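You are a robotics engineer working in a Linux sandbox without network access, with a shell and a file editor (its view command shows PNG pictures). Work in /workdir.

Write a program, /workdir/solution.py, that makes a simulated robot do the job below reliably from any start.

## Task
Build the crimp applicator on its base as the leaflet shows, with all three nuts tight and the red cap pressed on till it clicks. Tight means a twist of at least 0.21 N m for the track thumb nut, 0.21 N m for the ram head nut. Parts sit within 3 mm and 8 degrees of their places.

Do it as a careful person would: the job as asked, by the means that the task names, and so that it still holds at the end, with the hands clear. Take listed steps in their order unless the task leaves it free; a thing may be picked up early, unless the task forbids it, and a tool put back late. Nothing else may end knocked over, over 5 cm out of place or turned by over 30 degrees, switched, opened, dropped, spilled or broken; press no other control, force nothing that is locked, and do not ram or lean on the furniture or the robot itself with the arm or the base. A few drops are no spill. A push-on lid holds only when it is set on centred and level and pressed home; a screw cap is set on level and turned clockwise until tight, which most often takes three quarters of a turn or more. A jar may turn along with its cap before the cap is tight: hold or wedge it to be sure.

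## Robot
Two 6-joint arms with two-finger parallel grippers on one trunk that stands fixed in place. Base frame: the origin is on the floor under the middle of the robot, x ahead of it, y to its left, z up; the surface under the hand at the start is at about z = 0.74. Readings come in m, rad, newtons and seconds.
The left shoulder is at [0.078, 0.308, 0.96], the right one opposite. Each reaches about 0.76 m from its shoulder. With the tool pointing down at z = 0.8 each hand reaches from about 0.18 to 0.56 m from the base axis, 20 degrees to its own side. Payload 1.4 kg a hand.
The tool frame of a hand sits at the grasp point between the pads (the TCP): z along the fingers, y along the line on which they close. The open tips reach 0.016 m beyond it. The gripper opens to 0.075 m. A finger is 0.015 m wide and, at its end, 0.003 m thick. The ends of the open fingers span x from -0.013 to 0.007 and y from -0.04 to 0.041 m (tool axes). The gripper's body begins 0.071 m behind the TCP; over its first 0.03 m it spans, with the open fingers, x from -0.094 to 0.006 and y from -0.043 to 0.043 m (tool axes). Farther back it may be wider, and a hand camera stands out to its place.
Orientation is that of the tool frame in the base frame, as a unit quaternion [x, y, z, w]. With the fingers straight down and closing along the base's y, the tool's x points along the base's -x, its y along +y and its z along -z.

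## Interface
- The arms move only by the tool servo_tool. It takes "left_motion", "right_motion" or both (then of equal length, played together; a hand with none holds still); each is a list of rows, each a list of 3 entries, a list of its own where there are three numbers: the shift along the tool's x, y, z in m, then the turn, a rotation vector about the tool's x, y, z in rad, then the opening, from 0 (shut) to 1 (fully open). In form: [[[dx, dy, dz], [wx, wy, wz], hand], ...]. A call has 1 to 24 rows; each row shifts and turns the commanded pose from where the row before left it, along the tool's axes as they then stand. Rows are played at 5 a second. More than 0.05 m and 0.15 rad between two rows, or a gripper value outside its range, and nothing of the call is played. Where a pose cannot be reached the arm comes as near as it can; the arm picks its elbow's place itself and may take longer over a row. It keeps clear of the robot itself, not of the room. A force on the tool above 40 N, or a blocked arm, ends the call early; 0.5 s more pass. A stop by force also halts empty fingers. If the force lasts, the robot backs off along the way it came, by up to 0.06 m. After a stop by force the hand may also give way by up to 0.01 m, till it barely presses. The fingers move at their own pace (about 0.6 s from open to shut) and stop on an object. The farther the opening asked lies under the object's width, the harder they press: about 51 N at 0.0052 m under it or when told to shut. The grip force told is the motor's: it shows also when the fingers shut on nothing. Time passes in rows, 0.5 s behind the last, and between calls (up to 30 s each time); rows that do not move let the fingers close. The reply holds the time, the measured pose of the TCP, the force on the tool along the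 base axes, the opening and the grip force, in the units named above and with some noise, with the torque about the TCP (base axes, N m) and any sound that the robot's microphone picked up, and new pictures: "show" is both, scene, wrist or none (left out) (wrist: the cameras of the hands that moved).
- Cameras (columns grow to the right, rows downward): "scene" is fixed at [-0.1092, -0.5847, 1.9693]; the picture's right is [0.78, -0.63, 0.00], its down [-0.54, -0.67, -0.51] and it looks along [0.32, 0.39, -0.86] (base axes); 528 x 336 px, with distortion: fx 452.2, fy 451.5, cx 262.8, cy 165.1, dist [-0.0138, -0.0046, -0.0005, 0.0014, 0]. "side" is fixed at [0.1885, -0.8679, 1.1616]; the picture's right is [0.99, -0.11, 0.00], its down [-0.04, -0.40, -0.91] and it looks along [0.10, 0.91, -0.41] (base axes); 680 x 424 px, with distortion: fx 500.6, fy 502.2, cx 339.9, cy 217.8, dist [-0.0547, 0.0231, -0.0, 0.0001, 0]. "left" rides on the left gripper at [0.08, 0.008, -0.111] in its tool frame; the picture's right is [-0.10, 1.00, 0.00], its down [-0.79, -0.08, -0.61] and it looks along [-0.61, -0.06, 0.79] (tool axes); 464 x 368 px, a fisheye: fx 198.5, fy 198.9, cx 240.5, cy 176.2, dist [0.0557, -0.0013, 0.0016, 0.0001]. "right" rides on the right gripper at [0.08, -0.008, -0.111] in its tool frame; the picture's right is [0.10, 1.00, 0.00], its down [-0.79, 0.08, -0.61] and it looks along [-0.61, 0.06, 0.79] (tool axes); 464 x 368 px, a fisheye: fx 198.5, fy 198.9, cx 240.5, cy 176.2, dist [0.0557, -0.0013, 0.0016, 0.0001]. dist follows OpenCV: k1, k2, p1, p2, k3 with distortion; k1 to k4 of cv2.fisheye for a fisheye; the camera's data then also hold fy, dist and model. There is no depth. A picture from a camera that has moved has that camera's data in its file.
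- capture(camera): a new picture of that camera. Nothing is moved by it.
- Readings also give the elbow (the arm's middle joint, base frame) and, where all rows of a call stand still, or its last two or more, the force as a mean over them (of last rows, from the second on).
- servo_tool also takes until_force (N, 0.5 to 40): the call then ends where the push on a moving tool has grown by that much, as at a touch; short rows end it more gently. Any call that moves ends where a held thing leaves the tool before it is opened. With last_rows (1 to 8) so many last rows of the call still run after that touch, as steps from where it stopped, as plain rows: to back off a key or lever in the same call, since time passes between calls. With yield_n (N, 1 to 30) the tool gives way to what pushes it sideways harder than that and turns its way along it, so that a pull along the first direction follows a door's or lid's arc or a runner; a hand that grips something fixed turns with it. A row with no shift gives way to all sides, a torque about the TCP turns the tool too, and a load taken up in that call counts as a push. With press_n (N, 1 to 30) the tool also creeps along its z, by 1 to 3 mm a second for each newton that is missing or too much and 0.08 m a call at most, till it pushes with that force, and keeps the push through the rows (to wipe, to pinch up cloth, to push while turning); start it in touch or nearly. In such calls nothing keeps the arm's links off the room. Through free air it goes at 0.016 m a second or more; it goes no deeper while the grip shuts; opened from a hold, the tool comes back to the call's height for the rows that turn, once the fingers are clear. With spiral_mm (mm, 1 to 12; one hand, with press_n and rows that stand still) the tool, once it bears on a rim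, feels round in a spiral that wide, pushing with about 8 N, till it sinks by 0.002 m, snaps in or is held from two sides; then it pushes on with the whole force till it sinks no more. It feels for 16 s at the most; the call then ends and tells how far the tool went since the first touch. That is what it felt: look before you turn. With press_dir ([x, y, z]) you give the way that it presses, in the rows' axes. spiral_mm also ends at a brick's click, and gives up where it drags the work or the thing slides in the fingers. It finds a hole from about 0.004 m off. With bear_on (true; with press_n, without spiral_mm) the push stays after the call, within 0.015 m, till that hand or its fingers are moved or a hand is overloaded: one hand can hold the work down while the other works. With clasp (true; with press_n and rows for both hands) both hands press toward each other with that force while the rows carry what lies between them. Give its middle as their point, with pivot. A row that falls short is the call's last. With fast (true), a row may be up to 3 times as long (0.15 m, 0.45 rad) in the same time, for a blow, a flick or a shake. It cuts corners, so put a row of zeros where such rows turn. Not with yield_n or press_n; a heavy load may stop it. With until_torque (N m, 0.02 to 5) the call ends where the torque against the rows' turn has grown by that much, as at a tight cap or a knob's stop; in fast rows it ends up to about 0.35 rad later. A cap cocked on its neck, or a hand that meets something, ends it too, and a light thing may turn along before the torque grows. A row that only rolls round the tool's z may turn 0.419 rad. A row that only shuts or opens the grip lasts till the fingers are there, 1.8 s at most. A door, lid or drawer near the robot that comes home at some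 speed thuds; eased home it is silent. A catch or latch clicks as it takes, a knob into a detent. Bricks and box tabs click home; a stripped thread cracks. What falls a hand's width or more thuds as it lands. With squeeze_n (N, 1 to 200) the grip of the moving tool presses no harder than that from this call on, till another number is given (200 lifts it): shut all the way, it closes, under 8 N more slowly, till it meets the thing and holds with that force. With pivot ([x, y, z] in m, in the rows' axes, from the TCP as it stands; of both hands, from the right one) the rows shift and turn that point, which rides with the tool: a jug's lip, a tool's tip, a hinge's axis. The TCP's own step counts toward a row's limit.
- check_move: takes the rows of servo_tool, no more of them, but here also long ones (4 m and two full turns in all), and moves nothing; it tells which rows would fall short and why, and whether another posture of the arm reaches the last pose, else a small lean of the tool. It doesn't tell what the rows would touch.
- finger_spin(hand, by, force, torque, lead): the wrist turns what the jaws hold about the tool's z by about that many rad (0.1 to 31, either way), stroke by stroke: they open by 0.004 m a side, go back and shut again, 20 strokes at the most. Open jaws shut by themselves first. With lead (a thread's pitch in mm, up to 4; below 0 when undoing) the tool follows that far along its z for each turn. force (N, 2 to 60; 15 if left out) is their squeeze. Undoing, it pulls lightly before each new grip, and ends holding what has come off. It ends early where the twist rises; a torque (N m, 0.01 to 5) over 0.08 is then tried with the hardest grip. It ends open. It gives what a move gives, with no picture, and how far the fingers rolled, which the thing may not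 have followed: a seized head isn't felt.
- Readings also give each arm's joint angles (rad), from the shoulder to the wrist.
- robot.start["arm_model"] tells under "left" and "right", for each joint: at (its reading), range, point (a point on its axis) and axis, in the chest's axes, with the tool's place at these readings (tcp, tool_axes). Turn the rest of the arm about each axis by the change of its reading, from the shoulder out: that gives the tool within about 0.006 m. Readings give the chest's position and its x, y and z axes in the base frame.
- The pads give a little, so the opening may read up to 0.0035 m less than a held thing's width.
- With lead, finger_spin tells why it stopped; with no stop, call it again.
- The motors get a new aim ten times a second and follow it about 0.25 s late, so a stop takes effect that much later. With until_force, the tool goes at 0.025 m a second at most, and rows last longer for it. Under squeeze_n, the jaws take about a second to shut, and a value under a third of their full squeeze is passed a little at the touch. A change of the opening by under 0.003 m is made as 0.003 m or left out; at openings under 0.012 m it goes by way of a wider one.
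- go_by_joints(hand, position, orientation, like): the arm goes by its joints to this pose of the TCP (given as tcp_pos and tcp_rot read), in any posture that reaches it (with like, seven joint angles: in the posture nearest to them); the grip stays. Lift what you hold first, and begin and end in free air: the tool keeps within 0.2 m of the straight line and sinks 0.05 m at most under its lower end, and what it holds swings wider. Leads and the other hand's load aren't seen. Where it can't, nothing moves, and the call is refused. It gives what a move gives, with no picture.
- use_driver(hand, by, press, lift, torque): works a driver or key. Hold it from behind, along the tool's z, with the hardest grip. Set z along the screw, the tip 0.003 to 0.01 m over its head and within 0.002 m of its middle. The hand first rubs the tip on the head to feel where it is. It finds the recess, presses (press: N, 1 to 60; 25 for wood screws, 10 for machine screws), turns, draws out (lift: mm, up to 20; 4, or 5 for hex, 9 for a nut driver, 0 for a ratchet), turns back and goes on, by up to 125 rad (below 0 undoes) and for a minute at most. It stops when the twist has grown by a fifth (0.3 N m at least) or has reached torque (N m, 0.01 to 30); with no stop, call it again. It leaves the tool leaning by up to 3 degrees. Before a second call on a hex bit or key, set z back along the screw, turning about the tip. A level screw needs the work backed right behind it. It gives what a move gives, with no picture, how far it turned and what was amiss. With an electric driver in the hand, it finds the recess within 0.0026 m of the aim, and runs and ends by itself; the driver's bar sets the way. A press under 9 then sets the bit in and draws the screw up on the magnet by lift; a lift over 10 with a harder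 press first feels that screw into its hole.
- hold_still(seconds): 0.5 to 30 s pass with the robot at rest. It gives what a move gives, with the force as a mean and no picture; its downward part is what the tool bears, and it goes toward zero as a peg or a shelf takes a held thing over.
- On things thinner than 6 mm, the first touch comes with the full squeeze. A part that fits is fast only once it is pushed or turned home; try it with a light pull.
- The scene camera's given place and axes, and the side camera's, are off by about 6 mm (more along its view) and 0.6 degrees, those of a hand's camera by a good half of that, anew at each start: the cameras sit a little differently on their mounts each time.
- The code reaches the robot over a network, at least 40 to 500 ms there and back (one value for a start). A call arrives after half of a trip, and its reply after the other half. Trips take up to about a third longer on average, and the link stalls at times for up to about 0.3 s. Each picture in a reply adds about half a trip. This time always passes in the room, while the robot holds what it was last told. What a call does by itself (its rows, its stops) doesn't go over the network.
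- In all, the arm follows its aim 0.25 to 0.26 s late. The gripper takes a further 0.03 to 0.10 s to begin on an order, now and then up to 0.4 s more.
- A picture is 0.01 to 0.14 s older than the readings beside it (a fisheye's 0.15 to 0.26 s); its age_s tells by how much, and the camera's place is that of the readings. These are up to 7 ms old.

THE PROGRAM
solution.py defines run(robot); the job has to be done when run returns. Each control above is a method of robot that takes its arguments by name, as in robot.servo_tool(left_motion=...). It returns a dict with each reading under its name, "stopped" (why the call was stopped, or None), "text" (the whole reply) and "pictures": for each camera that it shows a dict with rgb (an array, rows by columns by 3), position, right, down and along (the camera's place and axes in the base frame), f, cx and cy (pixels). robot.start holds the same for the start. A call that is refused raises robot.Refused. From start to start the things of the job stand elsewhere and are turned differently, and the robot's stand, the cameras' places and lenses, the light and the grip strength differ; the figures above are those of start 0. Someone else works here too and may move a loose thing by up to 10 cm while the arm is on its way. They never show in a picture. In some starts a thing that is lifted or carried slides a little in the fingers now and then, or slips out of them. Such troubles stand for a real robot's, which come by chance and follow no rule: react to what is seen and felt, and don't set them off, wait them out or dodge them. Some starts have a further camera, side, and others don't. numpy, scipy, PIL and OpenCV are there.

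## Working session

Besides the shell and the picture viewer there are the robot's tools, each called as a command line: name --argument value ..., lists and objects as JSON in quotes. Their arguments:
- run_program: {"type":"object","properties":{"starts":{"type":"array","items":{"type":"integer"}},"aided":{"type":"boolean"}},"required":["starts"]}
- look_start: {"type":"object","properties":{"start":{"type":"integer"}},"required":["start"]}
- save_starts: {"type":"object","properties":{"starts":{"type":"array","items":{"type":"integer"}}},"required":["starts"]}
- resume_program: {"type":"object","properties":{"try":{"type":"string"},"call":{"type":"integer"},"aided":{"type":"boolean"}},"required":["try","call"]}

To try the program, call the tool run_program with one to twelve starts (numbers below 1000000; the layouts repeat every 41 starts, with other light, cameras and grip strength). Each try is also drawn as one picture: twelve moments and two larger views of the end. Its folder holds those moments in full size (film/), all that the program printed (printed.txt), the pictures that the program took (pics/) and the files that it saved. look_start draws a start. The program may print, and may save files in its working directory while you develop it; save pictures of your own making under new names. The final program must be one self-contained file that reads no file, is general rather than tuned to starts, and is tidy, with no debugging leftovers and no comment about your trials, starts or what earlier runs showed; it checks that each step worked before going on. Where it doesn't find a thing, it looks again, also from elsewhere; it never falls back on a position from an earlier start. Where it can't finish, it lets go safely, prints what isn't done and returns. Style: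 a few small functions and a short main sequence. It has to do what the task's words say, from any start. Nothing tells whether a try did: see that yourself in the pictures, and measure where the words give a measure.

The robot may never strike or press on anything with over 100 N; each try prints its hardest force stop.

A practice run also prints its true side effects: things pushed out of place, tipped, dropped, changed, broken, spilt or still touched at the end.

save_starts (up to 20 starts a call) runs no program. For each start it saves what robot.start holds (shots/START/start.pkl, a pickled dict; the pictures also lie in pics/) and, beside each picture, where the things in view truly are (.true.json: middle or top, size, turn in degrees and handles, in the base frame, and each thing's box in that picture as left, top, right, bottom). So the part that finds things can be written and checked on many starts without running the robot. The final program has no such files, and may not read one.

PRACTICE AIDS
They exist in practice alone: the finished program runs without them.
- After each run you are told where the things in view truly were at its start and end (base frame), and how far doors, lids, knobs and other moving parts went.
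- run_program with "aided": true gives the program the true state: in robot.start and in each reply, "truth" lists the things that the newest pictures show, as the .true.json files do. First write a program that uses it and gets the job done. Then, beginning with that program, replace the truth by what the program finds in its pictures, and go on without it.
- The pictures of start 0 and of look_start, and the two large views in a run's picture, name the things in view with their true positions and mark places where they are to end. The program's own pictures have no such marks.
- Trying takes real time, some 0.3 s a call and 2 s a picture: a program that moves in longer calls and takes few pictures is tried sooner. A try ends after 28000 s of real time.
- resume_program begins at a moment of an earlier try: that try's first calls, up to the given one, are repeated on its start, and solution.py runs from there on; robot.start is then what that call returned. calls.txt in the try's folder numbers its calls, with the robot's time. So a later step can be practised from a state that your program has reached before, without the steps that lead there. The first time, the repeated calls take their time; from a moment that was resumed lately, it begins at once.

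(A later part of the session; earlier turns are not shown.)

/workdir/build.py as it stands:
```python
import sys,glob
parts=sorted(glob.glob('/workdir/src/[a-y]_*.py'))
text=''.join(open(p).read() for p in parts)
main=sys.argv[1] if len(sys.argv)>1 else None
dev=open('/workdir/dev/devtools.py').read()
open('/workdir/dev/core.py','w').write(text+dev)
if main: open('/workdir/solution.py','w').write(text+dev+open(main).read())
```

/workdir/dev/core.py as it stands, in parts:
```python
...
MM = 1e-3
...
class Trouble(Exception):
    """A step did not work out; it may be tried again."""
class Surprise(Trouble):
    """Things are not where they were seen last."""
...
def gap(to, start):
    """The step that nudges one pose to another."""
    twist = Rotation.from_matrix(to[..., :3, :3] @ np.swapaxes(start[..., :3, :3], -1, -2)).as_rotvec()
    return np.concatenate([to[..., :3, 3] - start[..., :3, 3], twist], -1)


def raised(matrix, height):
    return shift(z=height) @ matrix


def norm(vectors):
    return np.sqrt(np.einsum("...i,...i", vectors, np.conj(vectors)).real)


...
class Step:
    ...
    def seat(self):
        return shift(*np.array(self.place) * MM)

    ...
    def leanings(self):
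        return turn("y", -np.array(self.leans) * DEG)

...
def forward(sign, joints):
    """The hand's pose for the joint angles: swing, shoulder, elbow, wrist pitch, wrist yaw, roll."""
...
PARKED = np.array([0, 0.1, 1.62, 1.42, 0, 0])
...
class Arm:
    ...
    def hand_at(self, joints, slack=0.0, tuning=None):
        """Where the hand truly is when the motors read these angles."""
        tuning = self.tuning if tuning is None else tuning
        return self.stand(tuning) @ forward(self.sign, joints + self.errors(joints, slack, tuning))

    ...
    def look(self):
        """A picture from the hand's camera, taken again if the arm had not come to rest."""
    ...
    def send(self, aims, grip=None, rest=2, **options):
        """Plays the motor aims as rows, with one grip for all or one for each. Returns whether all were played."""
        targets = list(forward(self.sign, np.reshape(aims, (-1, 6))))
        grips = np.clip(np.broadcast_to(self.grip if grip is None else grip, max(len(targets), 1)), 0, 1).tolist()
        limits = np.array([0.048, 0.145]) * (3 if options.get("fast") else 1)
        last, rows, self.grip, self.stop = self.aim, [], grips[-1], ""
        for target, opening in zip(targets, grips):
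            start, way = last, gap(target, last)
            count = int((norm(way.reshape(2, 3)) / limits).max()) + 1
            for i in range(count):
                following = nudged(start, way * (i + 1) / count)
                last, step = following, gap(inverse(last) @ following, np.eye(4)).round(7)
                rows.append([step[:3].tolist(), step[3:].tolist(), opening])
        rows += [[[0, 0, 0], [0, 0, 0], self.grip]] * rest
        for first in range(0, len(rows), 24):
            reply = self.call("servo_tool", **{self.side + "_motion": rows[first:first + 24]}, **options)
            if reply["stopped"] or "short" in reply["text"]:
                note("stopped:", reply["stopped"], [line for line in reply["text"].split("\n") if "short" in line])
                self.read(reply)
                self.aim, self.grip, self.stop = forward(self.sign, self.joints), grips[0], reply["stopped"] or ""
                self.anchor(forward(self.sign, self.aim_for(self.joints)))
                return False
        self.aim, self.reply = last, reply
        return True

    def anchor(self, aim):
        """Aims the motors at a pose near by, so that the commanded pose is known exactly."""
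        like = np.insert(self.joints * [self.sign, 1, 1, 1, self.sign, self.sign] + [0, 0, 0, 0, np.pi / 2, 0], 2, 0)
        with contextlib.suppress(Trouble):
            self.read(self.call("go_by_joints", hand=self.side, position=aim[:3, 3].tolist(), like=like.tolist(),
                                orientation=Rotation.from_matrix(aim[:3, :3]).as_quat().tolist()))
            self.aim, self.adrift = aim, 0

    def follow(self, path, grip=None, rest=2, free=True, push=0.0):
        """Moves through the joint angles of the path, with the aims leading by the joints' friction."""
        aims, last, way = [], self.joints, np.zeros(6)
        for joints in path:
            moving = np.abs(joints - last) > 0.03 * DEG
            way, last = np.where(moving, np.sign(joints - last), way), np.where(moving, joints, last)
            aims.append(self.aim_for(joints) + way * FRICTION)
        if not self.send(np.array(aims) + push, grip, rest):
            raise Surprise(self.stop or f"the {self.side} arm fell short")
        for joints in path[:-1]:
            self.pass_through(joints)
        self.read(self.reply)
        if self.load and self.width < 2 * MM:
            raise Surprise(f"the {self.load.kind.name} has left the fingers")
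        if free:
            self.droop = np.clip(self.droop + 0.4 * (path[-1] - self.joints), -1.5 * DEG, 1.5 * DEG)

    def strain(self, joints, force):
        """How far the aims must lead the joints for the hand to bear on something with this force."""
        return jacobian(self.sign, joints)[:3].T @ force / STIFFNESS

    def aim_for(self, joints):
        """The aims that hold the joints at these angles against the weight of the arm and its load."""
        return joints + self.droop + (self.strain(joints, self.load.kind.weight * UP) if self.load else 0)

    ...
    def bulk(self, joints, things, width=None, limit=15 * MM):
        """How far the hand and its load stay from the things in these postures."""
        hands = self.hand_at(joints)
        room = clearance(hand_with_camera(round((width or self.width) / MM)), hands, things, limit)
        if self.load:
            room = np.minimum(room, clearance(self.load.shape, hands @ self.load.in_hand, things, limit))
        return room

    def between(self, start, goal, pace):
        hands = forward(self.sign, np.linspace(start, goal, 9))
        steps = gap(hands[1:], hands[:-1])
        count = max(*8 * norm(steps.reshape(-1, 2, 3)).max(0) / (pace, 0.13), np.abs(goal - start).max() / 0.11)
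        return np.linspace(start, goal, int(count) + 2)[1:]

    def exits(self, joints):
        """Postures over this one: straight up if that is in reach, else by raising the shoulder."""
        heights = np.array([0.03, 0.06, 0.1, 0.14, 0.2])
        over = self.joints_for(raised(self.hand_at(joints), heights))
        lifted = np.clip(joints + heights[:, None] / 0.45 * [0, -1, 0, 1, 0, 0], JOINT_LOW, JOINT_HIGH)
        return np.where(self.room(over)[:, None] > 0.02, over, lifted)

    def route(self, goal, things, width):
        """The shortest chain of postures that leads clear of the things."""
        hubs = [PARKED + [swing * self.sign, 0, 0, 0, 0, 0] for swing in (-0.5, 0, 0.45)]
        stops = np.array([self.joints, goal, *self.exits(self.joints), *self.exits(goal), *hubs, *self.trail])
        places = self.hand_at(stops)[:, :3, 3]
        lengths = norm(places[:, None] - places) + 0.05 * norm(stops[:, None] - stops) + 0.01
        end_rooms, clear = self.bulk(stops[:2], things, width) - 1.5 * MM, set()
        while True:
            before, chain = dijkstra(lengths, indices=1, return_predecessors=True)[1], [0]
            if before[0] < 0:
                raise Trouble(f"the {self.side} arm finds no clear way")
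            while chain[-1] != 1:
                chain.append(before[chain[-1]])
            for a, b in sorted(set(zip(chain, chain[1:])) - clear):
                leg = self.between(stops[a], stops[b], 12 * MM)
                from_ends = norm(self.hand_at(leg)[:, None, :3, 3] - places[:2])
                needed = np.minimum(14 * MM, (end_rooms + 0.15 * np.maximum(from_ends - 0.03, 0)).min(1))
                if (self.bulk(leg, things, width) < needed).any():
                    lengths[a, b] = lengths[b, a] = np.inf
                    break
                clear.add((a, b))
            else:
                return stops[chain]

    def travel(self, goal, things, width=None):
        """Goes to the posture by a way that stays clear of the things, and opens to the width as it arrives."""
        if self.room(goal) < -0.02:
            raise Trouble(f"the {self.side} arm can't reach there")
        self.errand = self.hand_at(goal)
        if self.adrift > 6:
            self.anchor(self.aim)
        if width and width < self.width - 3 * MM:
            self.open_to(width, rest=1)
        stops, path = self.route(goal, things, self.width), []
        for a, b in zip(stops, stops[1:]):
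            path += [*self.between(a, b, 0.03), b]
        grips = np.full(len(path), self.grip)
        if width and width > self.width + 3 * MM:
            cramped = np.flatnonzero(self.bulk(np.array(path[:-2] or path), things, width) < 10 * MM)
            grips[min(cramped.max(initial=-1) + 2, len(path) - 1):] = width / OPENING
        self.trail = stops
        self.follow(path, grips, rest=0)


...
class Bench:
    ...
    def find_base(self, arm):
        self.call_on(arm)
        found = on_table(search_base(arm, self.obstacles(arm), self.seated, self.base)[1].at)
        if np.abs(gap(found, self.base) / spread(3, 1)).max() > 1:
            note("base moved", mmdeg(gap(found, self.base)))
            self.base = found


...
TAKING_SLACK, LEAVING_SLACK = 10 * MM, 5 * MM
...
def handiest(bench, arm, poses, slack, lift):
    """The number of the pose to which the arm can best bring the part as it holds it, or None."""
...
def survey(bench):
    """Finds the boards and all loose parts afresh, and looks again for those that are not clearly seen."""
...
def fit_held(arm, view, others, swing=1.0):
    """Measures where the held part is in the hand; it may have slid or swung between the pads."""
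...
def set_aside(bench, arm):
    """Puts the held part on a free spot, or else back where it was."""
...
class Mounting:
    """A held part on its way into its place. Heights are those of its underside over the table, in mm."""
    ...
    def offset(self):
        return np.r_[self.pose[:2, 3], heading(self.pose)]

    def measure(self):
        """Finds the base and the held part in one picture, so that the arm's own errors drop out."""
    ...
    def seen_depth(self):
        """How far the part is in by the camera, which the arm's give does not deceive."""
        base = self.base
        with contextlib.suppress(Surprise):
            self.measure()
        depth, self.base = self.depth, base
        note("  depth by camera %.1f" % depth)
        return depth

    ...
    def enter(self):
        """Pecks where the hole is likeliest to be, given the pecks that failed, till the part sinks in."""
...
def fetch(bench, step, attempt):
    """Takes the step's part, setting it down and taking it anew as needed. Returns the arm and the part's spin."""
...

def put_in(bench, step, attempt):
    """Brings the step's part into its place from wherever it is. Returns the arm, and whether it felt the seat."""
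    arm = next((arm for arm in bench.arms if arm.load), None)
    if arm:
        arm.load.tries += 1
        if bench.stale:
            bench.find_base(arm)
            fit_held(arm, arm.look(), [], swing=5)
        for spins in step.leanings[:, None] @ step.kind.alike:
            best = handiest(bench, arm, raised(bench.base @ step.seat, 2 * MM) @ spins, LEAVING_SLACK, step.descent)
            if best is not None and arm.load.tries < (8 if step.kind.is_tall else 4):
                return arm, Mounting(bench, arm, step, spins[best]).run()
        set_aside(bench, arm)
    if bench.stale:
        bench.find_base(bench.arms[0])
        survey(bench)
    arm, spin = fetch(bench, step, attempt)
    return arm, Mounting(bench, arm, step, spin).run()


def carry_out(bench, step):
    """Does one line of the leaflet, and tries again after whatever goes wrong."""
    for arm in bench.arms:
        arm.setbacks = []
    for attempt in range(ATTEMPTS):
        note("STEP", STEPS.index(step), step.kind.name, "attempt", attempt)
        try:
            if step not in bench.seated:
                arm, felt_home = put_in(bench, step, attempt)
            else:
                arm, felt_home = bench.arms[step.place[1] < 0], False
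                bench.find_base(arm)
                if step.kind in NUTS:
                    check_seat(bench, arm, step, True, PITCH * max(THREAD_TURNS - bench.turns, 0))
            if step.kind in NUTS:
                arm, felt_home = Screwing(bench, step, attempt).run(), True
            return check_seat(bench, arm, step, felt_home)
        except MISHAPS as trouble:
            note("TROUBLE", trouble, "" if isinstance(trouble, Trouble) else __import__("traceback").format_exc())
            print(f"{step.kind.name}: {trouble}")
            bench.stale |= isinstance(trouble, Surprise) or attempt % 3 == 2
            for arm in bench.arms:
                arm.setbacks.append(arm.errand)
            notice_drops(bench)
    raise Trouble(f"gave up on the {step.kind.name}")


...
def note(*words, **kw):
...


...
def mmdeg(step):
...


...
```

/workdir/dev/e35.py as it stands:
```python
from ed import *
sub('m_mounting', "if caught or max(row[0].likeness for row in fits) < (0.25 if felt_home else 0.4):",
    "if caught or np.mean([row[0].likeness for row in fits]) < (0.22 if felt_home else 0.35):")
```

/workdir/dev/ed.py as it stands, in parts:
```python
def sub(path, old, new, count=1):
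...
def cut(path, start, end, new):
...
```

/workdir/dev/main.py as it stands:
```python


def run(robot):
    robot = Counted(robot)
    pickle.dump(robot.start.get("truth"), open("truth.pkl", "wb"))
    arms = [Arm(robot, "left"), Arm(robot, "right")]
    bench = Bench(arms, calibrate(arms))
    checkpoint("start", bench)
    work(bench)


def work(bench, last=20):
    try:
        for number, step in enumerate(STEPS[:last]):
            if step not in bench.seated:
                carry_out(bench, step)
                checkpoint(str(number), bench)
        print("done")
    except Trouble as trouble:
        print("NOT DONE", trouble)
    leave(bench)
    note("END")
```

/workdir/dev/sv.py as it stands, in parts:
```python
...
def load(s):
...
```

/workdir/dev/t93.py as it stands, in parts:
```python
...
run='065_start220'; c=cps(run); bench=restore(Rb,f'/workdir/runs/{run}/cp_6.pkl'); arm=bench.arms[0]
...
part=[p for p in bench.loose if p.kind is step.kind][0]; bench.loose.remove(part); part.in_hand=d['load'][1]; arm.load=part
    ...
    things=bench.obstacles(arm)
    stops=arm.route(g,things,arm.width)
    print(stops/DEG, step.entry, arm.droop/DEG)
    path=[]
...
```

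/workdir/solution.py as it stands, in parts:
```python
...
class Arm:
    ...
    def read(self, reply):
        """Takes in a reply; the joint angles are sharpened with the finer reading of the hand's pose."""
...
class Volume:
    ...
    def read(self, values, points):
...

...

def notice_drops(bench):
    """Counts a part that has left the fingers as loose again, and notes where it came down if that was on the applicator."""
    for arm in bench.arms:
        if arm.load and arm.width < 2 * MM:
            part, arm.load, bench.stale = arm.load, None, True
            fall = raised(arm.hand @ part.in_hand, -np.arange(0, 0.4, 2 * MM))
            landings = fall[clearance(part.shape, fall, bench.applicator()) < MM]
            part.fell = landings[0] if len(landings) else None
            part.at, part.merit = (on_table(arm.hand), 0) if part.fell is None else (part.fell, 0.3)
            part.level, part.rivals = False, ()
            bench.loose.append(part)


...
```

```bash
cd /workdir && awk '/STEP 7 /,/CHECKPOINT 7/' runs/068_start248/log.txt | cut -c1-200; awk '/STEP 7 /,/CHECKPOINT 7/' runs/065_start223/log.txt | cut -c1-200; sed -n 1,120p src/b_models.py
```

```text
 607 STEP 7 feed track attempt 0
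 616   choices 18 [(1.45, 0.42, 0.74, 'L', 1), (1.44, 0.41, 0.75, 'L', 1), (1.36, 0.41, 0.75, 'L', 1), (1.33, 0.42, 0.76, 'L', 0)]
 616   examined feed track 0.42 like 0.74 255 moved 1.9 True 
 617 plan feed track share 0.0 lean 0 4.2 [('left', 4, 0, 22.5, 0, [0.52, 0.02, 0.78], [0.0, 0.0, 1.0])]
 620   hover 0.49 like 0.79 94 [-3.4   1.61 -1.61  0.17  0.03  0.29]
 622    reach [-0.75  0.43 -3.41  0.09 -0.2   0.04] [-0.2  1.1  2.8]
 622    reach [-0.45  0.3  -3.33  0.06 -0.06 -0.09] [-2.8  1.   3.2]
 623    reach [-0.61 -0.14 -3.27  0.18 -0.11 -0.05] [-1.   2.3  4.9]
 624   shut [ 0.08 -0.99 -3.04  0.33  0.14 -0.1 ] width 41.8 of 42.0
 626   held 0.49 like 0.73 86 [ 1.63 -0.27  0.69 -0.37 -1.45  0.49]
 627   lifted [ 0.67  2.15 28.24  0.73 -0.17  0.02] [-0.3 -0.9 -3.9] w 41.8
 627   ends 1.21 0.90 69
 632   base first 0.32 0.35 0.34
 632   base 0.35 46 [-2.42 -5.86  2.05  0.14  0.5  -0.33]
 632   held 0.49 like 0.79 84 [-0.07  0.33 -0.22  0.04  1.72 -0.26]
 634   peck aim [ 0.07 -0.04 -0.16] got [  0.98 101.88   5.53] h -18.8 F [-2.2 22.5 10. ]
 643   base first 0.21 0.21 0.25
 643   base 0.25 41 [-2.61  2.43  2.19 -0.03 -0.01 -0.12]
 644   slid? 0.50/0.77 0.50/0.77 [ 0.41  0.05 -0.16  0.    2.37 -0.1 ]
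 644   held 0.5 like 0.77 85 [ 0.33  0.01 -0.2   0.19  2.48 -0.02]
 647   peck aim [ 0.05 -0.18 -0.05] got [-5.69 94.6   5.4 ] h -24.0 F [-2.  20.5  8.3]
 656   base first 0.24 0.43 0.23
 656   base 0.43 42 [-4.7  -9.67 -5.15 -0.24  0.55 -0.28]
 656   slid? 0.26/0.39 0.49/0.74 [ 1.46 -0.12 -1.44 -0.02 12.11 -0.25]
 656   held 0.49 like 0.74 84 [ 1.46 -0.12 -1.44 -0.02 12.11 -0.25]
 661   peck aim [ 0.05 -0.18 -0.05] got [-12.74 105.9    5.24] h -36.8 F [-0.8 17.1  2.6]
 661 TROUBLE the feed track does not go in 
 661 STEP 7 feed track attempt 1
 666   slid? 0.21/0.30 0.31/0.52 [-3.74 -0.28 -5.55  0.13  4.88 -1.61]
 666   held 0.21 like 0.30 87 [ -3.57   0.23   0.88  -0.01 -15.48  -0.01]
 668   set down [ -0.35 -13.2    6.42  -1.61  -0.59  -0.87] [-1.9  0.3  2.1]
 675   choices 10 [(1.79, 0.55, 0.85, 'L', 0), (1.67, 0.54, 0.84, 'L', 0), (1.59, 0.5, 0.86, 'f', 2), (1.49, 0.51, 0.86, 'f', 2)]
 675   examined feed track 0.55 like 0.85 246 moved 1.6 True 
 677 plan feed track share 0.0 lean 0 5.3 [('left', 4, 1, 15.0, 0, [0.52, 0.02, 0.78], [0.0, 0.0, 1.0])]
 681   hover 0.61 like 0.91 92 [-1.61  0.76 -2.1  -0.04  0.09 -0.2 ]
 682    reach [-0.57 -2.21 -3.08  0.47  0.13  0.14] [0.  1.3 2.6]
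 683    reach [-0.52 -2.32 -2.95  0.53  0.09  0.18] [0.2 1.4 3.7]
 683    reach [-0.38 -2.1  -2.92  0.39  0.16  0.12] [0.2 2.2 2.8]
 684   shut [-0.57 -3.13 -2.94  0.61  0.11  0.04] width 41.8 of 42.0
 685   held 0.48 like 0.78 85 [ 1.83  0.17  0.8  -0.48 -0.1   0.86]
 686   lifted [-0.99  3.79 23.83  1.06  0.2  -0.01] [-0.4  0.5 -4.3] w 41.8
 686   ends 1.25 0.81 73
 690   base 0.54 271 [ 0.2  -0.28  0.98  0.04 -0.08  0.09]
 690   held 0.58 like 0.80 85 [ 0.04 -0.02 -0.06  0.06  0.88  0.02]
 693   peck aim [ 0.01 -0.   -0.16] got [-0.96  0.38 -0.14] h -2.1 F [-2.8  1.6  4.9]
 694   base 0.55 255 [-1.77 -1.9  -0.72  0.16 -0.03 -0.16]
 694   held 0.55 like 0.71 85 [-0.06 -0.01 -0.09  0.01 -0.01 -0.01]
 694   depth by camera 0.4
 697   peck aim [ 0.28 -0.12 -0.17] got [-2.18  1.4  -0.19] h -16.2 F [-1.5 -0.4  1.1]
 701   lower [-2.42  0.71 -0.15] h -2.9 F [ 1.2 -0.5  3.6]
 703   base 0.54 335 [-0.17  0.15  0.58  0.03  0.01 -0.  ]
 703   seat 80 [-0.64  0.28 -1.62  0.3  -1.01  0.08] like 0.85 [0.61 0.22 0.23 0.24 0.27 0.28 0.25 0.26 0.32 0.32 0.32 0.38 0.39 0.31 0.25]
 703   ends 1.51 0.96 82
 703 CHECKPOINT 7 367
 667 STEP 7 feed track attempt 0
 673   choices 26 [(1.33, 0.38, 0.71, 'L', 0), (1.22, 0.3, 0.67, 'L', 0), (1.2, 0.4, 0.71, 'f', 1), (1.13, 0.32, 0.71, 'f', 2)]
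 673   examined feed track 0.38 like 0.71 229 moved 3.0 True 
 674 plan feed track share 0.0 lean 0 5.1 [('left', 4, 0, 22.5, 0, [0.52, 0.02, 0.78], [0.0, 0.0, 1.0])]
 678   hover 0.36 like 0.67 96 [-2.05  1.15 -0.6   0.1   0.03  0.76]
 679    reach [-0.84  0.45 -4.55  0.1  -0.28  0.13] [-3.   2.1  2.9]
 680    reach [-0.69  0.1  -4.42  0.15 -0.25  0.05] [-1.9  1.6  4.3]
 681    reach [-0.74 -0.32 -4.02  0.3  -0.09 -0.13] [-2.6  2.2  4.7]
 683   shut [ 0.25 -1.22 -3.58  0.49  0.24 -0.03] width 41.8 of 42.0
 685   slid? 0.33/0.71 0.34/0.73 [ 2.82 -0.02  1.36 -0.51 -1.46  0.48]
 685   held 0.33 like 0.71 87 [ 2.92 -0.02  0.63 -0.52 -1.73  0.54]
 687   lifted [ 1.15  0.74 27.69  0.91 -0.08 -0.45] [ 0.9  1.2 -4.4] w 41.8
 687   ends 1.05 0.66 86
 692   base first 0.23 0.24 0.22
 692   base 0.24 41 [-2.32 -2.47  1.97  0.15  0.06 -0.13]
 695 TROUBLE the base is not where it was 
 695 STEP 7 feed track attempt 1
 702 search 0.2902842370850492 0.4436091561602731 468 [ 0.54 -0.03  0.74]
 704   slid? 0.46/0.78 0.47/0.79 [-0.04 -0.11  1.01 -0.34  1.68 -0.49]
 704   held 0.46 like 0.78 88 [ 0.15 -0.13  0.6  -0.14  1.81 -0.39]
 707   base 0.41 345 [ 0.09 -0.81  1.29  0.15  0.27  0.07]
 708   slid? 0.44/0.75 0.46/0.75 [ 0.45  0.02 -0.76 -0.51  0.47  0.27]
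 708   held 0.44 like 0.75 85 [ 0.23  0.09 -0.81  0.17  1.    0.47]
 710   peck aim [-0.06 -0.03 -0.18] got [-1.05 -4.39 -0.42] h -1.6 F [0.6 0.7 2.7]
 712   peck aim [-0.06 -0.03 -0.18] got [-2.62 -1.78 -0.56] h -1.7 F [-1.4  0.8  2.8]
 715   peck aim [-0.06 -0.03 -0.18] got [-0.64 -1.3  -0.23] h -1.9 F [-1.1  1.4  3.3]
 717   peck aim [ 0.03  0.12 -0.04] got [-0.55 -0.61 -0.12] h -1.8 F [-1.6  1.3  2.3]
 720   peck aim [ 0.21  0.2  -0.1 ] got [-1.61  2.33  0.16] h -17.1 F [ 1.1 -1.3  0.3]
 723   lower [-3.19 -1.98 -0.17] h -2.5 F [0.8 1.3 2.9]
 726   base 0.36 484 [0.42 0.24 0.33 0.22 0.34 0.06]
 726   seat 103 [-0.8  -0.04  0.09 -0.76  0.63  0.15] like 0.78 [0.53 0.49 0.43 0.34 0.29 0.36 0.37 0.36 0.3  0.26 0.18 0.2  0.2  0.18 0.18]
 726   ends 1.33 0.88 99
 726 CHECKPOINT 7 448


# ---------------------------------------------------------------- the things of the job (mm)

STUDS = ((-15, 80), (-15, 20))
PIVOT, STOP_PIN, TOWER = (36, 70), (36, 14), (32, -50)
PLATE_TOP, STUD_TOP, PIVOT_TOP, TOWER_TOP, BLOCK_TOP, CHANNEL_TOP = 17.8, 70, 50, 76, 30, 44
RAM_TOP, RAM_STUD_TOP = 102, 134


def base_shape():
    base = Shape().box((-60, 60), (-105, 105), (0, PLATE_TOP))
    base.box((10, 56), (-76, -24), (PLATE_TOP, TOWER_TOP)).slot(*TOWER, 20.8, 20.8, TOWER_TOP)
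    base.box((-37, 10), (-68, -32), (PLATE_TOP, BLOCK_TOP))
    for x in (-3, -25):
        base.slot(x, -50, 9.1, 19, BLOCK_TOP)
    for side in (-1, 1):
        outer, inner, floor = (-50 + side * y for y in (42, 30.2, 36.6))
        for xs, y in (((-54.85, -41.15), outer), ((-54.85, -50.6), inner), ((-45.4, -41.15), inner)):
            base.box(xs, (y, floor), (PLATE_TOP, CHANNEL_TOP), edges=False)
        rim = [(-54.85, outer), (-54.85, inner), (-50.6, inner), (-50.6, floor),
               (-45.4, floor), (-45.4, inner), (-41.15, inner), (-41.15, outer)]
        for z in (PLATE_TOP, CHANNEL_TOP):
            base.line(*[(x, y, z) for x, y in rim + rim[:1]])
        for x, y in rim[:2] + rim[6:]:
            base.line((x, y, PLATE_TOP), (x, y, CHANNEL_TOP))
    for stud in STUDS:
        base.rod(*stud, 3.9, (PLATE_TOP, STUD_TOP - 0.8))
    base.rod(*PIVOT, 2.8, (PLATE_TOP, PIVOT_TOP))
    return base.rod(*STOP_PIN, 7, (PLATE_TOP, 30)).rod(*STOP_PIN, 2.4, (30, 44))


BASE = base_shape()
TABLE = Shape().box((-2000, 2000), (-2000, 2000), (-50, 0), edges=False)
LEAFLET = Shape().solid([(x, y, z) for y in (-250, 270) for x, z in ((170, 0), (350, 270), (350, 0))], edges=False)
TRUNK = Shape().box((-80, 172), (-440, 440), (700, 870)).rod(60, 300, 62, (870, 1020)).rod(60, -300, 62, (870, 1020))
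# The room that loose parts may take up, and the room of what stands beside the work.
CLUTTER = Shape().box((-300, 170), (-520, 520), (0, 112), edges=False)
NEIGHBOURS = Shape().box((-300, 400), (-900, -520), (0, 70), edges=False)
BOARD_TOP = 8
# The boards have their origins in their middles; these are their usual places beside the base.
LEFT_BOARD, LEFT_PLACE = Shape().box((-135, 135), (-130, 130), (0, BOARD_TOP)), shift(-0.05, 0.28)
RIGHT_BOARD, RIGHT_PLACE = Shape().box((-135, 135), (-132.5, 132.5), (0, BOARD_TOP)), shift(-0.05, -0.2825)


def with_holders(shape):
    return (shape.box((55, 101), (64.5, 110.5), (8, 44), "blue").box((80, 104), (-107.5, 32.5), (8, 42), "blue")
            .box((8, 32), (-101.5, 26.5), (8, 18), "blue").box((-48, -28), (-106.5, -18.5), (8, 24), "blue"))


HOLDERS, RACK = with_holders(Shape()), with_holders(Shape().box(*RIGHT_BOARD.bounds.T / MM))

ROUND, HALVES = turn("z", np.arange(24) * 15 * DEG), turn("z", [0, np.pi])
UPRIGHT, OVER, ON_SIDE, ON_FACE = np.eye(4), turn("y", np.pi), turn("x", np.pi / 2), turn("y", np.pi / 2)


@dataclass(eq=False)
class Kind:
    """A sort of part: z is up when it sits in its place, and 0 at its underside."""
    name: str
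    shape: Shape
    alike: np.ndarray  # the poses in which it looks and works as it does unturned
    rests: tuple       # the ways in which it lies still on a table
    pinches: tuple     # where fingers take it: point, closing axis, width, cost
    lift: float = 30   # how far it is raised to be clear of a holder
    weight: float = 0  # in N, where it is enough to bend the arm
    slop: int = 2      # by how many steps of tilt it may lean when let go of, and still settle as meant
    odd: tuple = ()    # further ways in which it may be found, but is never set down

    @property
    def is_round(self):
        return len(self.alike) >= len(ROUND)

    @property
    def size(self):
        return norm(np.ptp(self.shape.bounds, axis=0))

    @property
    def is_tall(self):
        return self.shape.bounds[1, 2] > 50 * MM

    @property
    def ways(self):
        return *self.rests, *self.odd

    def stands(self, way):
        """Whether this one of its ways has a tall part on its narrow end."""
        return self.is_tall and self.ways[way] is UPRIGHT

    def centre(self, poses):
        return poses[..., :3, :] @ np.r_[self.shape.bounds.mean(0), 1]

    def lowest(self, poses):
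        return carry(poses, self.shape.vertices)[..., 2].min(-1)

    def resting(self, spots, turns):
        """The part's poses when it is turned so and lies with its middle over the spots."""
        middle = self.centre(turns)
        return pose(spots) @ shift(-middle[..., 0], -middle[..., 1], -self.lowest(turns)) @ turns

    def squared(self, at):
        """The same pose of a round part, with its y axis level."""
        return at @ turn("z", np.arctan2(-at[2, 1], -at[2, 0])) if self.is_round else at


def either_way_up(alike, height):
    return products(alike, [UPRIGHT, shift(z=height * MM) @ OVER])


def ring(name, radius, height, colour):
    shape = Shape().rod(0, 0, radius, (0.5, height - 0.5), colour, 4.2)
    return Kind(name, shape, either_way_up(ROUND, height), (UPRIGHT, ON_FACE), [((0, 0, height / 2), "y", 2 * radius, 0)])


def dial(name, radius, colour):
    shape = Shape().rod(0, 0, radius, (0.9, 9.2), colour, 4.1)
    return Kind(name, shape, ROUND, (UPRIGHT,), [((0, 0, 5), "y", 2 * radius, 0)], odd=(ON_FACE,))


def nut(name, colour, capped):
```

```bash
cd /workdir && cat src/f_calibrate.py
```

```text
# ---------------------------------------------------------------- finding the base and tuning the arms on it

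GOOD_BASE = 0.25
ROOM = [(TABLE, shift(z=TABLE_Z)), (TRUNK, np.eye(4))]


def top_view(view, xs, ys, height):
    """The picture laid flat on a level plane, rows along x; NaN where the plane is not seen."""
    points = np.stack(np.broadcast_arrays(xs[:, None], ys, height), -1)
    pixels = view.project(points)
    shown = view.within(pixels)
    shown[shown] = ~hidden(view.eye, points[shown], placed_planes(view.riders), -4 * MM)
    return np.where(shown[..., None], sample(view.image, pixels), np.nan)


def patches(views, shape, tint, low, high):
    """Poses at which the pictures show a patch of the tint like the shape's plate, the likeliest first."""
    cell = 4 * MM
    xs, ys = (np.arange(a, b, cell) for a, b in zip(low, high))
    greys = np.log(np.array([top_view(view, xs, ys, TABLE_Z + shape.corners[0][:, 2].max()) for view in views]) + 5) @ tint
    counts = np.isfinite(greys).sum(0)
    grey = np.nansum(greys, 0) / np.maximum(counts, 1)
    grey = np.where(counts, np.clip(grey - np.median(grey[counts > 0]), -0.1, 0.6), 0).astype(np.float32)
    grid = np.stack(np.meshgrid(*[np.arange(-55, 56) * cell] * 2, indexing="ij"), -1)
    found = []
    for yaw in np.arange(-30, 31, 3) * DEG:
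        local = grid @ turn("z", yaw)[:2, :2]
        outside = [np.maximum(local - each.max(0)[:2], each.min(0)[:2] - local).max(-1) for each in shape.corners]
        inner = (outside[0] < 0) & np.all([each > 8 * MM for each in outside[1:]], 0)
        outer = (outside[0] > 0) & (outside[0] < 25 * MM)
        scores = cv2.filter2D(grey, -1, inner / inner.sum() - 0.7 * outer / outer.sum(), borderType=cv2.BORDER_CONSTANT)
        i, j = np.unravel_index(scores.argmax(), scores.shape)
        found.append((scores.max(), shift(xs[i], ys[j], TABLE_Z) @ turn("z", yaw)))
    return [at for _, at in sorted(found, key=lambda item: -item[0])[:4]]


def base_worth(found):
    """The merit of a fit of the base; a few edges may fit anything, such as a drawing on the leaflet."""
    return found.merit * min(found.count / 300, 1)


def fit_base(view, guesses, radius, seated=()):
    """The base's pose near one of the guesses, with the parts of the given steps on it."""
    def screens(at):
        return [(step.kind.shape, at @ step.seat) for step in seated]

    doubt, zooms = spread(15, 4), (0,) if radius < 15 else (-0.09, -0.045, 0, 0.045, 0.09)
    guesses = [pose(zoom * (guess[:3, 3] - view.eye)) @ guess for guess in guesses for zoom in zooms]
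    starts = [view.slid(BASE, guess, radius, screens(guess)) for guess in guesses]
    fits = [fit(BASE, start, [view], doubt, screens(start), WIDE, view_error=spread(0.02, 0.01)) for start in starts]
    best = max(fits, key=base_worth)
    return fit(BASE, best.at, [view], doubt, screens(best.at), MEDIUM, view_error=spread(0.2, 0.07))


def on_table(at):
    return shift(*at[:2, 3], TABLE_Z) @ turn("z", heading(at))


def tuning_postures(arm, base, things, count):
    """Postures, as unlike each other as can be, from which the camera has a good view of the base."""
    hands = lookouts(arm.sign)
    keep = (norm((hands @ arm.mount)[:, :3, 3] - base[:3, 3]) < 0.32) & (hands[:, 2, 3] > TABLE_Z + 0.15)
    hands = hands[keep & (hands[:, 2, 2] < -0.6) & (arm.sign * (hands[:, 1, 3] - base[1, 3]) < 0.08)][:1500]
    hands = hands[carry(hands, hand_with_camera(75).vertices)[..., 2].min(1) > TABLE_Z + 0.135]
    hands = hands[(arm.would_see(hands, carry(base, BASE.points[::25])).mean(1) > 0.85) & (arm.leeway(hands) > 0.03)]
    joints = arm.joints_for(hands)
    joints = joints[(joints[:, 2] > 0.7) & (arm.bulk(joints, things) >= 15 * MM)]
    chosen = [arm.joints]
    for _ in range(min(count, len(joints))):
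        apart = norm((joints[:, None] - chosen) * [2, 2, 1.5, 1, 1.5, 0.6]).min(1)
        chosen.append(joints[apart.argmax()])
    note("tuning from", len(joints))
    return shortest_tour(chosen[0], chosen[1:])


def shortest_tour(start, postures):
    tour = [start]
    while postures:
        tour.append(postures.pop(int(np.argmin(norm(np.array(postures) - tour[-1])))))
    return tour[1:]


def root(information):
    values, vectors = np.linalg.eigh((information + information.T) / 2)
    return (vectors * np.sqrt(np.maximum(values, 0))).T


def tune(sightings, fingers, base):
    """Sets the arms' tunings so that all their sightings agree on one level base. Returns it and the misses."""
    arms = [arm for arm in sightings if sightings[arm]]
    data = [[np.array(column) for column in zip(*sightings[arm])] for arm in arms]

    def level_base(values):
        return nudged(base, [values[0], values[1], 0, 0, 0, values[2]])

    def misses(values):
        for arm, tuning, (joints, slack, seen, _) in zip(arms, values[3:].reshape(-1, 30), data):
            cameras = arm.hand_at(joints, slack, tuning) @ nudged(arm.told_mount, tuning[24:])
            yield gap(cameras @ seen, level_base(values))

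    def residuals(values):
        parts = [values[:3]]
        for arm, tuning, miss, (*_, weights) in zip(arms, values[3:].reshape(-1, 30), misses(values), data):
            at_work = np.array([-0.3 * arm.sign, 0.5, 1.4, 1.24, 0, 0])
            astray = gap(arm.hand_at(at_work, 0.0, tuning), raised(forward(arm.sign, at_work), 2 * MM))[:3]
            parts += [(tuning - USUAL_TUNING) / TUNING_DOUBT, astray / (2.4 * MM), (weights @ miss[..., None]).ravel()]
            if arm in fingers:
                seen, weight = fingers[arm]
                parts.append(weight @ gap(nudged(arm.told_mount, tuning[24:]) @ seen, np.eye(4)))
        return np.concatenate(parts)

    values = least_squares(residuals, np.concatenate([np.zeros(3)] + [arm.tuning for arm in arms]), loss="soft_l1",
                           f_scale=2, x_scale=np.r_[0.01, 0.01, 0.02, np.tile(TUNING_DOUBT, len(arms))], ftol=1e-4).x
    for arm, tuning in zip(arms, values[3:].reshape(-1, 30)):
        arm.tuning = tuning
    return level_base(values), np.vstack(list(misses(values)))


def fit_fingers(arm, views):
    """The hand's pose in the camera's frame, from its fingers' edges, and how firmly they tell it."""
    shape, copies = hand_shape(75), [view.moved(arm.mount) for view in views]
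    starts = [view.slid(shape, np.eye(4), 16, twists=(0,)) for view in copies[:3]]
    found = max((fit(shape, np.eye(4), copies, spread(3.5, 0.5), (), WIDE, start, spread(0.02, 0.01)) for start in starts),
                key=lambda found: found.support)
    note(arm.side, "fingers", gap(found.at, np.eye(4)) * 1e3, found.support)
    blur = inverse(np.eye(6) + found.information * spread(0.3, 0.2) ** 2) @ found.information
    return inverse(arm.mount) @ found.at, root(blur)


def park(arm, things):
    goal = PARKED + [-0.45 * arm.sign, 0, 0, 0, 0, 0]
    if norm(arm.joints - goal) > 0.1:
        arm.travel(goal, things)


def spot_base(view, seated, last):
    """The base's fit in the view, or None. If it was seen before, it is still on the table and not far from there."""
    window = ((0.22, -0.36), (0.8, 0.4)) if last is None else last[:2, 3] + [(-0.19, -0.25), (0.19, 0.25)]
    found = fit_base(view, patches([view], BASE, (0, 0, -1), *window) + ([] if last is None else [last]), 22, seated)
    note("search", found.support, found.likeness, found.count, found.at[:3, 3])
    is_near = last is None or norm(gap(found.at, last)[:3] / (0.13, 0.13, 0.06)) < 1
    return found if is_near and found.support > GOOD_BASE and base_worth(found) > 0.55 else None


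def search_base(arm, things, seated, last):
    """Looks for the base from high over the middle of the table. Returns the view and the fit."""
    for x, pitch, yaw in ((0.38, -24, 0), (0.42, -37, 0), (0.41, -24, 0.3), (0.35, -22, -0.3), (0.44, -34, 0.6)):
        hand = shift(x, -0.07 * arm.sign, 0.95) @ turn("z", yaw * arm.sign) @ turn("y", pitch * DEG) @ FINGERS_DOWN
        arm.travel(arm.joints_for(hand), things)
        view = arm.look()
        if found := spot_base(view, seated, last):
            return view, found
    raise Trouble("the base is not to be seen")


def sight_base(arm, count, sightings, fingers, base):
    """Pictures the base from so many postures and tunes the arms anew on each sighting. Returns the base's pose."""
    view, found = search_base(arm, ROOM, (), base)
    base = on_table(found.at) if base is None else base
    things, views = ROOM + [(BASE, base), (LEAFLET, base)], []
    for joints in [None] + tuning_postures(arm, base, things, count):
        if joints is not None:
            if arm.room(joints) < 0:
                continue
            arm.travel(joints, things)
            view = arm.look()
            found = fit_base(view, [base], 20 if len(views) < 5 else 8)
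        note(arm.side, round(found.support, 2), found.count, gap(found.at, base) * 1e3) if found.support < 0.35 else None
        views.append(view)
        if found.support > GOOD_BASE:
            sightings[arm].append((arm.joints, arm.slack, inverse(view.at) @ found.at, root(found.information)))
            if len(views) >= 3 and arm not in fingers:
                fingers[arm] = fit_fingers(arm, views)
            base = tune(sightings, fingers, base)[0]
    park(arm, things)
    return base


def tuning_round(arms):
    sightings, fingers, base = {arm: [] for arm in arms}, {}, None
    for arm in arms:
        park(arm, ROOM)
    for arm, count in ((arms[0], 9), (arms[1], 9), (arms[0], 0)):
        base = sight_base(arm, count, sightings, fingers, base)
    for _ in range(3):
        base, misses = tune(sightings, fingers, base)
        misses = norm(misses[:, :3])
        note("misses", misses * 1e3)
        if misses.max() < 2.5 * MM and min(len(seen) for seen in sightings.values()) >= 8:
            return base
        arm, number = [(arm, i) for arm in arms for i in range(len(sightings[arm]))][misses.argmax()]
        del sightings[arm][number]
    raise Trouble("the sightings of the base do not agree")


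def calibrate(arms):
    """Tunes both arms on the base and returns its pose; starts afresh if the base is moved meanwhile."""
    for _ in range(5):
        try:
            return tuning_round(arms)
        except MISHAPS as trouble:
            note("TROUBLE", trouble)
            print(f"tuning: {trouble}")
    raise Trouble("the arms could not be tuned on the base")
```

```bash
cd /workdir && grep -h "not at rest" runs/06[0-8]_start*/log.txt | wc -l; grep -H "not at rest" runs/06[0-8]_start*/log.txt | cut -c1-150 | head -20; grep -n "class Trouble" -A12 src/a_geometry.py; grep -n "\.route(\|\.bulk(" src/*.py | cut -c1-170; cat dev/ed.py; grep -n "def nearest_solid" -A22 src/a_geometry.py
```

```text
8
runs/061_start219/log.txt: 718   not at rest [-0.05 -0.02  0.02  0.01 -0.    0.55]
runs/062_start218/log.txt: 290   not at rest [-0.31  0.03 -0.06  0.78  0.62  3.41]
runs/065_start223/log.txt:1302   not at rest [-0.01  0.39 -0.71  0.48  0.    0.  ]
runs/065_start225/log.txt: 572   not at rest [ 0.   -0.06  0.16 -0.03 -0.08 -0.53]
runs/065_start226/log.txt: 415   not at rest [ 0.01  0.95 -0.02 -0.59  0.02 -0.02]
runs/065_start227/log.txt: 125   not at rest [-0.02  0.1  -0.24  0.5   0.02 -0.01]
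runs/067_start235/log.txt:  59   not at rest [ 0.    0.52 -0.98  0.74  0.02 -0.01]
runs/067_start238/log.txt: 652   not at rest [-0.04 -0.52  1.06 -0.79  0.05 -0.04]
22:class Trouble(Exception):
23-    """A step did not work out; it may be tried again."""
24-
25-
26-class Surprise(Trouble):
27-    """Things are not where they were seen last."""
28-
29-
30-MISHAPS = (Trouble, ValueError, IndexError)  # the last two come from a choice among no poses at all
31-
32-
33-# ---------------------------------------------------------------- poses (4 x 4 matrices, or arrays of them)
34-
src/e_arm.py:249:        end_rooms, clear = self.bulk(stops[:2], things, width) - 1.5 * MM, set()
src/e_arm.py:260:                if (self.bulk(leg, things, width) < needed).any():
src/e_arm.py:276:        stops, path = self.route(goal, things, self.width), []
src/e_arm.py:281:            cramped = np.flatnonzero(self.bulk(np.array(path[:-2] or path), things, width) < 10 * MM)
src/f_calibrate.py:69:    joints = joints[(joints[:, 2] > 0.7) & (arm.bulk(joints, things) >= 15 * MM)]
src/l_handling.py:37:    roomy = (wide for wide in (0.045, 0.032) if wide > width and arm.bulk(joints[None], bench.things(), wide)[0] > 7 * MM)
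def sub(path, old, new, count=1):
    path='/workdir/src/'+path+'.py' if '/' not in path else path
    s=open(path).read()
    assert old in s, (path, old[:80])
    open(path,'w').write(s.replace(old,new,count))
def cut(path, start, end, new):
    path='/workdir/src/'+path+'.py' if '/' not in path else path
    s=open(path).read()
    i=s.index(start); j=len(s) if end is None else s.index(end,i)
    open(path,'w').write(s[:i]+new+s[j:])
242:def nearest_solid(shape, relative, points, limit):
243-    """For each relative pose: how near the points come to the shape's solids, up to the limit."""
244-    placed = carry(relative.astype(np.float32), points.astype(np.float32))
245-    rows, columns = np.nonzero(((placed > shape.bounds[0] - limit) & (placed < shape.bounds[1] + limit)).all(-1))
246-    placed, result = placed[rows, columns], np.full(len(relative), limit)
247-    for planes, corners in zip(shape.planes, shape.corners):
248-        near = ((placed > corners.min(0) - limit) & (placed < corners.max(0) + limit)).all(-1)
249-        np.minimum.at(result, rows[near], (placed[near] @ planes[:, :3].T + planes[:, 3]).max(-1))
250-    return result
251-
252-
253-def clearance(shape, poses, things, limit=15 * MM):
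254-    """For each pose of the shape: how far it stays from the things, up to the limit; negative where it cuts in."""
255-    result = np.full(len(poses), limit)
256-    for other, at in things:
257-        relative = inverse(at) @ poses
258-        corners = carry(relative, shape.vertices)
259-        near = ((corners.max(1) > other.bounds[0] - limit) & (corners.min(1) < other.bounds[1] + limit)).all(-1)
260-        near &= result > -3 * MM
261-        if near.any():
262-            distance = nearest_solid(other, relative[near], shape.probes, limit)
263-            if len(other.probes) < 3000:
264-                distance = np.minimum(distance, nearest_solid(shape, inverse(relative[near]), other.probes, limit))
```

```bash
cd /workdir/dev && cat > e37.py <<'E'
from ed import *
sub('e_arm', '''                self.aim, self.grip, self.stop = forward(self.sign, self.joints), grips[0], reply["stopped"] or ""
                self.anchor(forward(self.sign, self.aim_for(self.joints)))
                return False
''', '''                self.grip, self.stop = grips[0], reply["stopped"] or ""
                self.give_in()
                return False
''')
sub('e_arm', '''    def follow(self, path, grip=None''', '''    def give_in(self):
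        """Aims the motors at where the arm has got to."""
        self.aim = forward(self.sign, self.joints)
        self.anchor(forward(self.sign, self.aim_for(self.joints)))

    def follow(self, path, grip=None''')
sub('e_arm', '''        if free:
            self.droop =''', '''        if free:
            miss = gap(self.hand, self.hand_at(path[-1]))
            note("  lag", mmdeg(miss), self.force) if norm(miss[:3]) > 12 * MM else None
            if norm(miss[:3]) > 30 * MM:
                self.give_in()
                raise Surprise(f"the {self.side} arm was held up on its way")
            self.droop =''')
cut('e_arm', '    def route(self', '    def travel(self', '''    def route(self, goal, things, margin):
        """The shortest chain of postures that leads clear of the things by the margin (less at its ends), or None."""
        hubs = [PARKED + [swing * self.sign, 0, 0, 0, 0, 0] for swing in (-0.5, 0, 0.45)]
        stops = np.array([self.joints, goal, *self.exits(self.joints), *self.exits(goal), *hubs, *self.trail])
        places = self.hand_at(stops)[:, :3, 3]
        lengths = norm(places[:, None] - places) + 0.05 * norm(stops[:, None] - stops) + 0.01
        end_rooms, clear = self.bulk(stops[:2], things, limit=margin + MM) - 1.5 * MM, set()
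        while True:
            before, chain = dijkstra(lengths, indices=1, return_predecessors=True)[1], [0]
            if before[0] < 0:
                return None
            while chain[-1] != 1:
                chain.append(before[chain[-1]])
            for a, b in sorted(set(zip(chain, chain[1:])) - clear):
                leg = self.between(stops[a], stops[b], 12 * MM)
                from_ends = norm(self.hand_at(leg)[:, None, :3, 3] - places[:2])
                needed = np.minimum(margin, (end_rooms + margin * np.maximum(from_ends - 0.03, 0) / 0.093).min(1))
                if (self.bulk(leg, things, limit=margin + MM) < needed).any():
                    lengths[a, b] = lengths[b, a] = np.inf
                    break
                clear.add((a, b))
            else:
                return stops[chain]

''')
sub('e_arm', '''        stops, path = self.route(goal, things, self.width), []
''', '''        routes = (self.route(goal, things, margin * MM) for margin in ((28, 14) if self.load else (14,)))
        stops, path = next((stops for stops in routes if stops is not None), None), []
        if stops is None:
            raise Trouble(f"the {self.side} arm finds no clear way")
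''')
sub('m_mounting', '''        self.measure()
        if not self.enter():''', '''        self.measure()
        if norm(self.offset[:2]) > 25 * MM:
            raise Surprise(f"the {self.part.kind.name} is not over its place")
        if not self.enter():''')
cut('p_job', 'def put_in(', 'def carry_out(', '''def spin_anew(bench, arm, step):
    """The spin with which a part that is still held can be tried again, or None if it has to be taken anew."""
    arm.load.tries += 1
    with contextlib.suppress(Trouble):
        if bench.stale:
            bench.find_base(arm)
            fit_held(arm, arm.look(), [], swing=5)
        for spins in step.leanings[:, None] @ step.kind.alike:
            best = handiest(bench, arm, raised(bench.base @ step.seat, 2 * MM) @ spins, LEAVING_SLACK, step.descent)
            if best is not None and arm.load.tries < (8 if step.kind.is_tall else 4):
                return spins[best]
    return None


def put_in(bench, step, attempt):
    """Brings the step's part into its place from wherever it is. Returns the arm, and whether it felt the seat."""
    arm = next((arm for arm in bench.arms if arm.load), None)
    spin = spin_anew(bench, arm, step) if arm else None
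    if spin is None:
        if arm:
            set_aside(bench, arm)
        if bench.stale:
            bench.find_base(bench.arms[0])
            survey(bench)
        arm, spin = fetch(bench, step, attempt)
    return arm, Mounting(bench, arm, step, spin).run()


''')
E
python e37.py && cd .. && python build.py dev/main.py && cd dev && sed -i 's/stops=arm.route(g,things,arm.width)/import time; t=time.time(); stops=arm.route(g,things,0.028); print(time.time()-t)/' t93.py && OMP_NUM_THREADS=1 python t93.py | tail -28
```

```text
[572.12  65.68 843.76] [ -14.48   68.83   35.38   69.24   22.08 -106.32] 8.1
[572.12  65.68 843.76] [ -14.48   68.83   35.38   69.24   22.08 -106.32] 8.1
0.13332176208496094
[[  23.48   47.98   88.59   53.08   20.09  -65.29]
 [  23.47   41.68   84.68   63.28   20.09  -65.3 ]
 [ -14.48   65.01   35.38   73.06   22.08 -106.32]
 [ -14.48   68.83   35.38   69.24   22.08 -106.32]] 70 [ 0.04 -0.05  0.06 -0.39  0.    0.04]
[441.73 362.56 811.21] [ 23.48  45.88  87.29  56.48  20.09 -65.29] 35.5
[441.73 362.56 831.23] [ 23.48  43.78  85.99  59.88  20.09 -65.29] 50.0
[440.79 362.14 851.38] [ 23.47  41.68  84.68  63.28  20.09 -65.3 ] 50.0
[440.79 362.14 851.38] [ 23.47  41.68  84.68  63.28  20.09 -65.3 ] 50.0
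[458.99 347.37 853.04] [ 20.55  43.47  80.89  64.03  20.24 -68.45] 50.0
[476.2  330.88 854.75] [ 17.63  45.27  77.1   64.78  20.39 -71.61] 50.0
[492.28 312.76 856.53] [ 14.71  47.06  73.31  65.53  20.55 -74.76] 50.0
[507.08 293.1  858.36] [ 11.8   48.86  69.51  66.29  20.7  -77.92] 50.0
[520.49 272.   860.25] [  8.88  50.65  65.72  67.04  20.85 -81.07] 50.0
[532.37 249.58 862.19] [  5.96  52.45  61.93  67.79  21.01 -84.23] 50.0
[542.62 225.97 864.17] [  3.04  54.24  58.14  68.55  21.16 -87.39] 50.0
[551.13 201.31 866.19] [  0.12  56.03  54.34  69.3   21.31 -90.54] 34.9
[557.82 175.74 868.26] [ -2.8   57.83  50.55  70.05  21.46 -93.7 ] 37.7
[562.6  149.4  870.35] [ -5.72  59.62  46.76  70.81  21.62 -96.85] 39.6
[565.42 122.46 872.47] [  -8.64   61.42   42.97   71.56   21.77 -100.01] 42.6
[566.21  95.08 874.61] [ -11.56   63.21   39.17   72.31   21.92 -103.16] 38.3
[564.94  67.42 876.77] [ -14.48   65.01   35.38   73.06   22.08 -106.32] 41.2
[564.94  67.42 876.77] [ -14.48   65.01   35.38   73.06   22.08 -106.32] 41.2
[568.8   66.48 860.32] [ -14.48   66.92   35.38   71.15   22.08 -106.32] 24.7
[572.12  65.68 843.76] [ -14.48   68.83   35.38   69.24   22.08 -106.32] 8.1
[572.12  65.68 843.76] [ -14.48   68.83   35.38   69.24   22.08 -106.32] 8.1
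```

```bash
cd /workdir/dev && cat > e38.py <<'E'
from ed import *
sub('p_job', '''        if arm:
            set_aside(bench, arm)
        if bench.stale:''', '''        notice_drops(bench)
        if arm and arm.load:
            set_aside(bench, arm)
        if bench.stale:''')
E
python e38.py && cd .. && python build.py dev/main.py && python -c "import ast;ast.parse(open('solution.py').read())"
```

```text
(no output)
```

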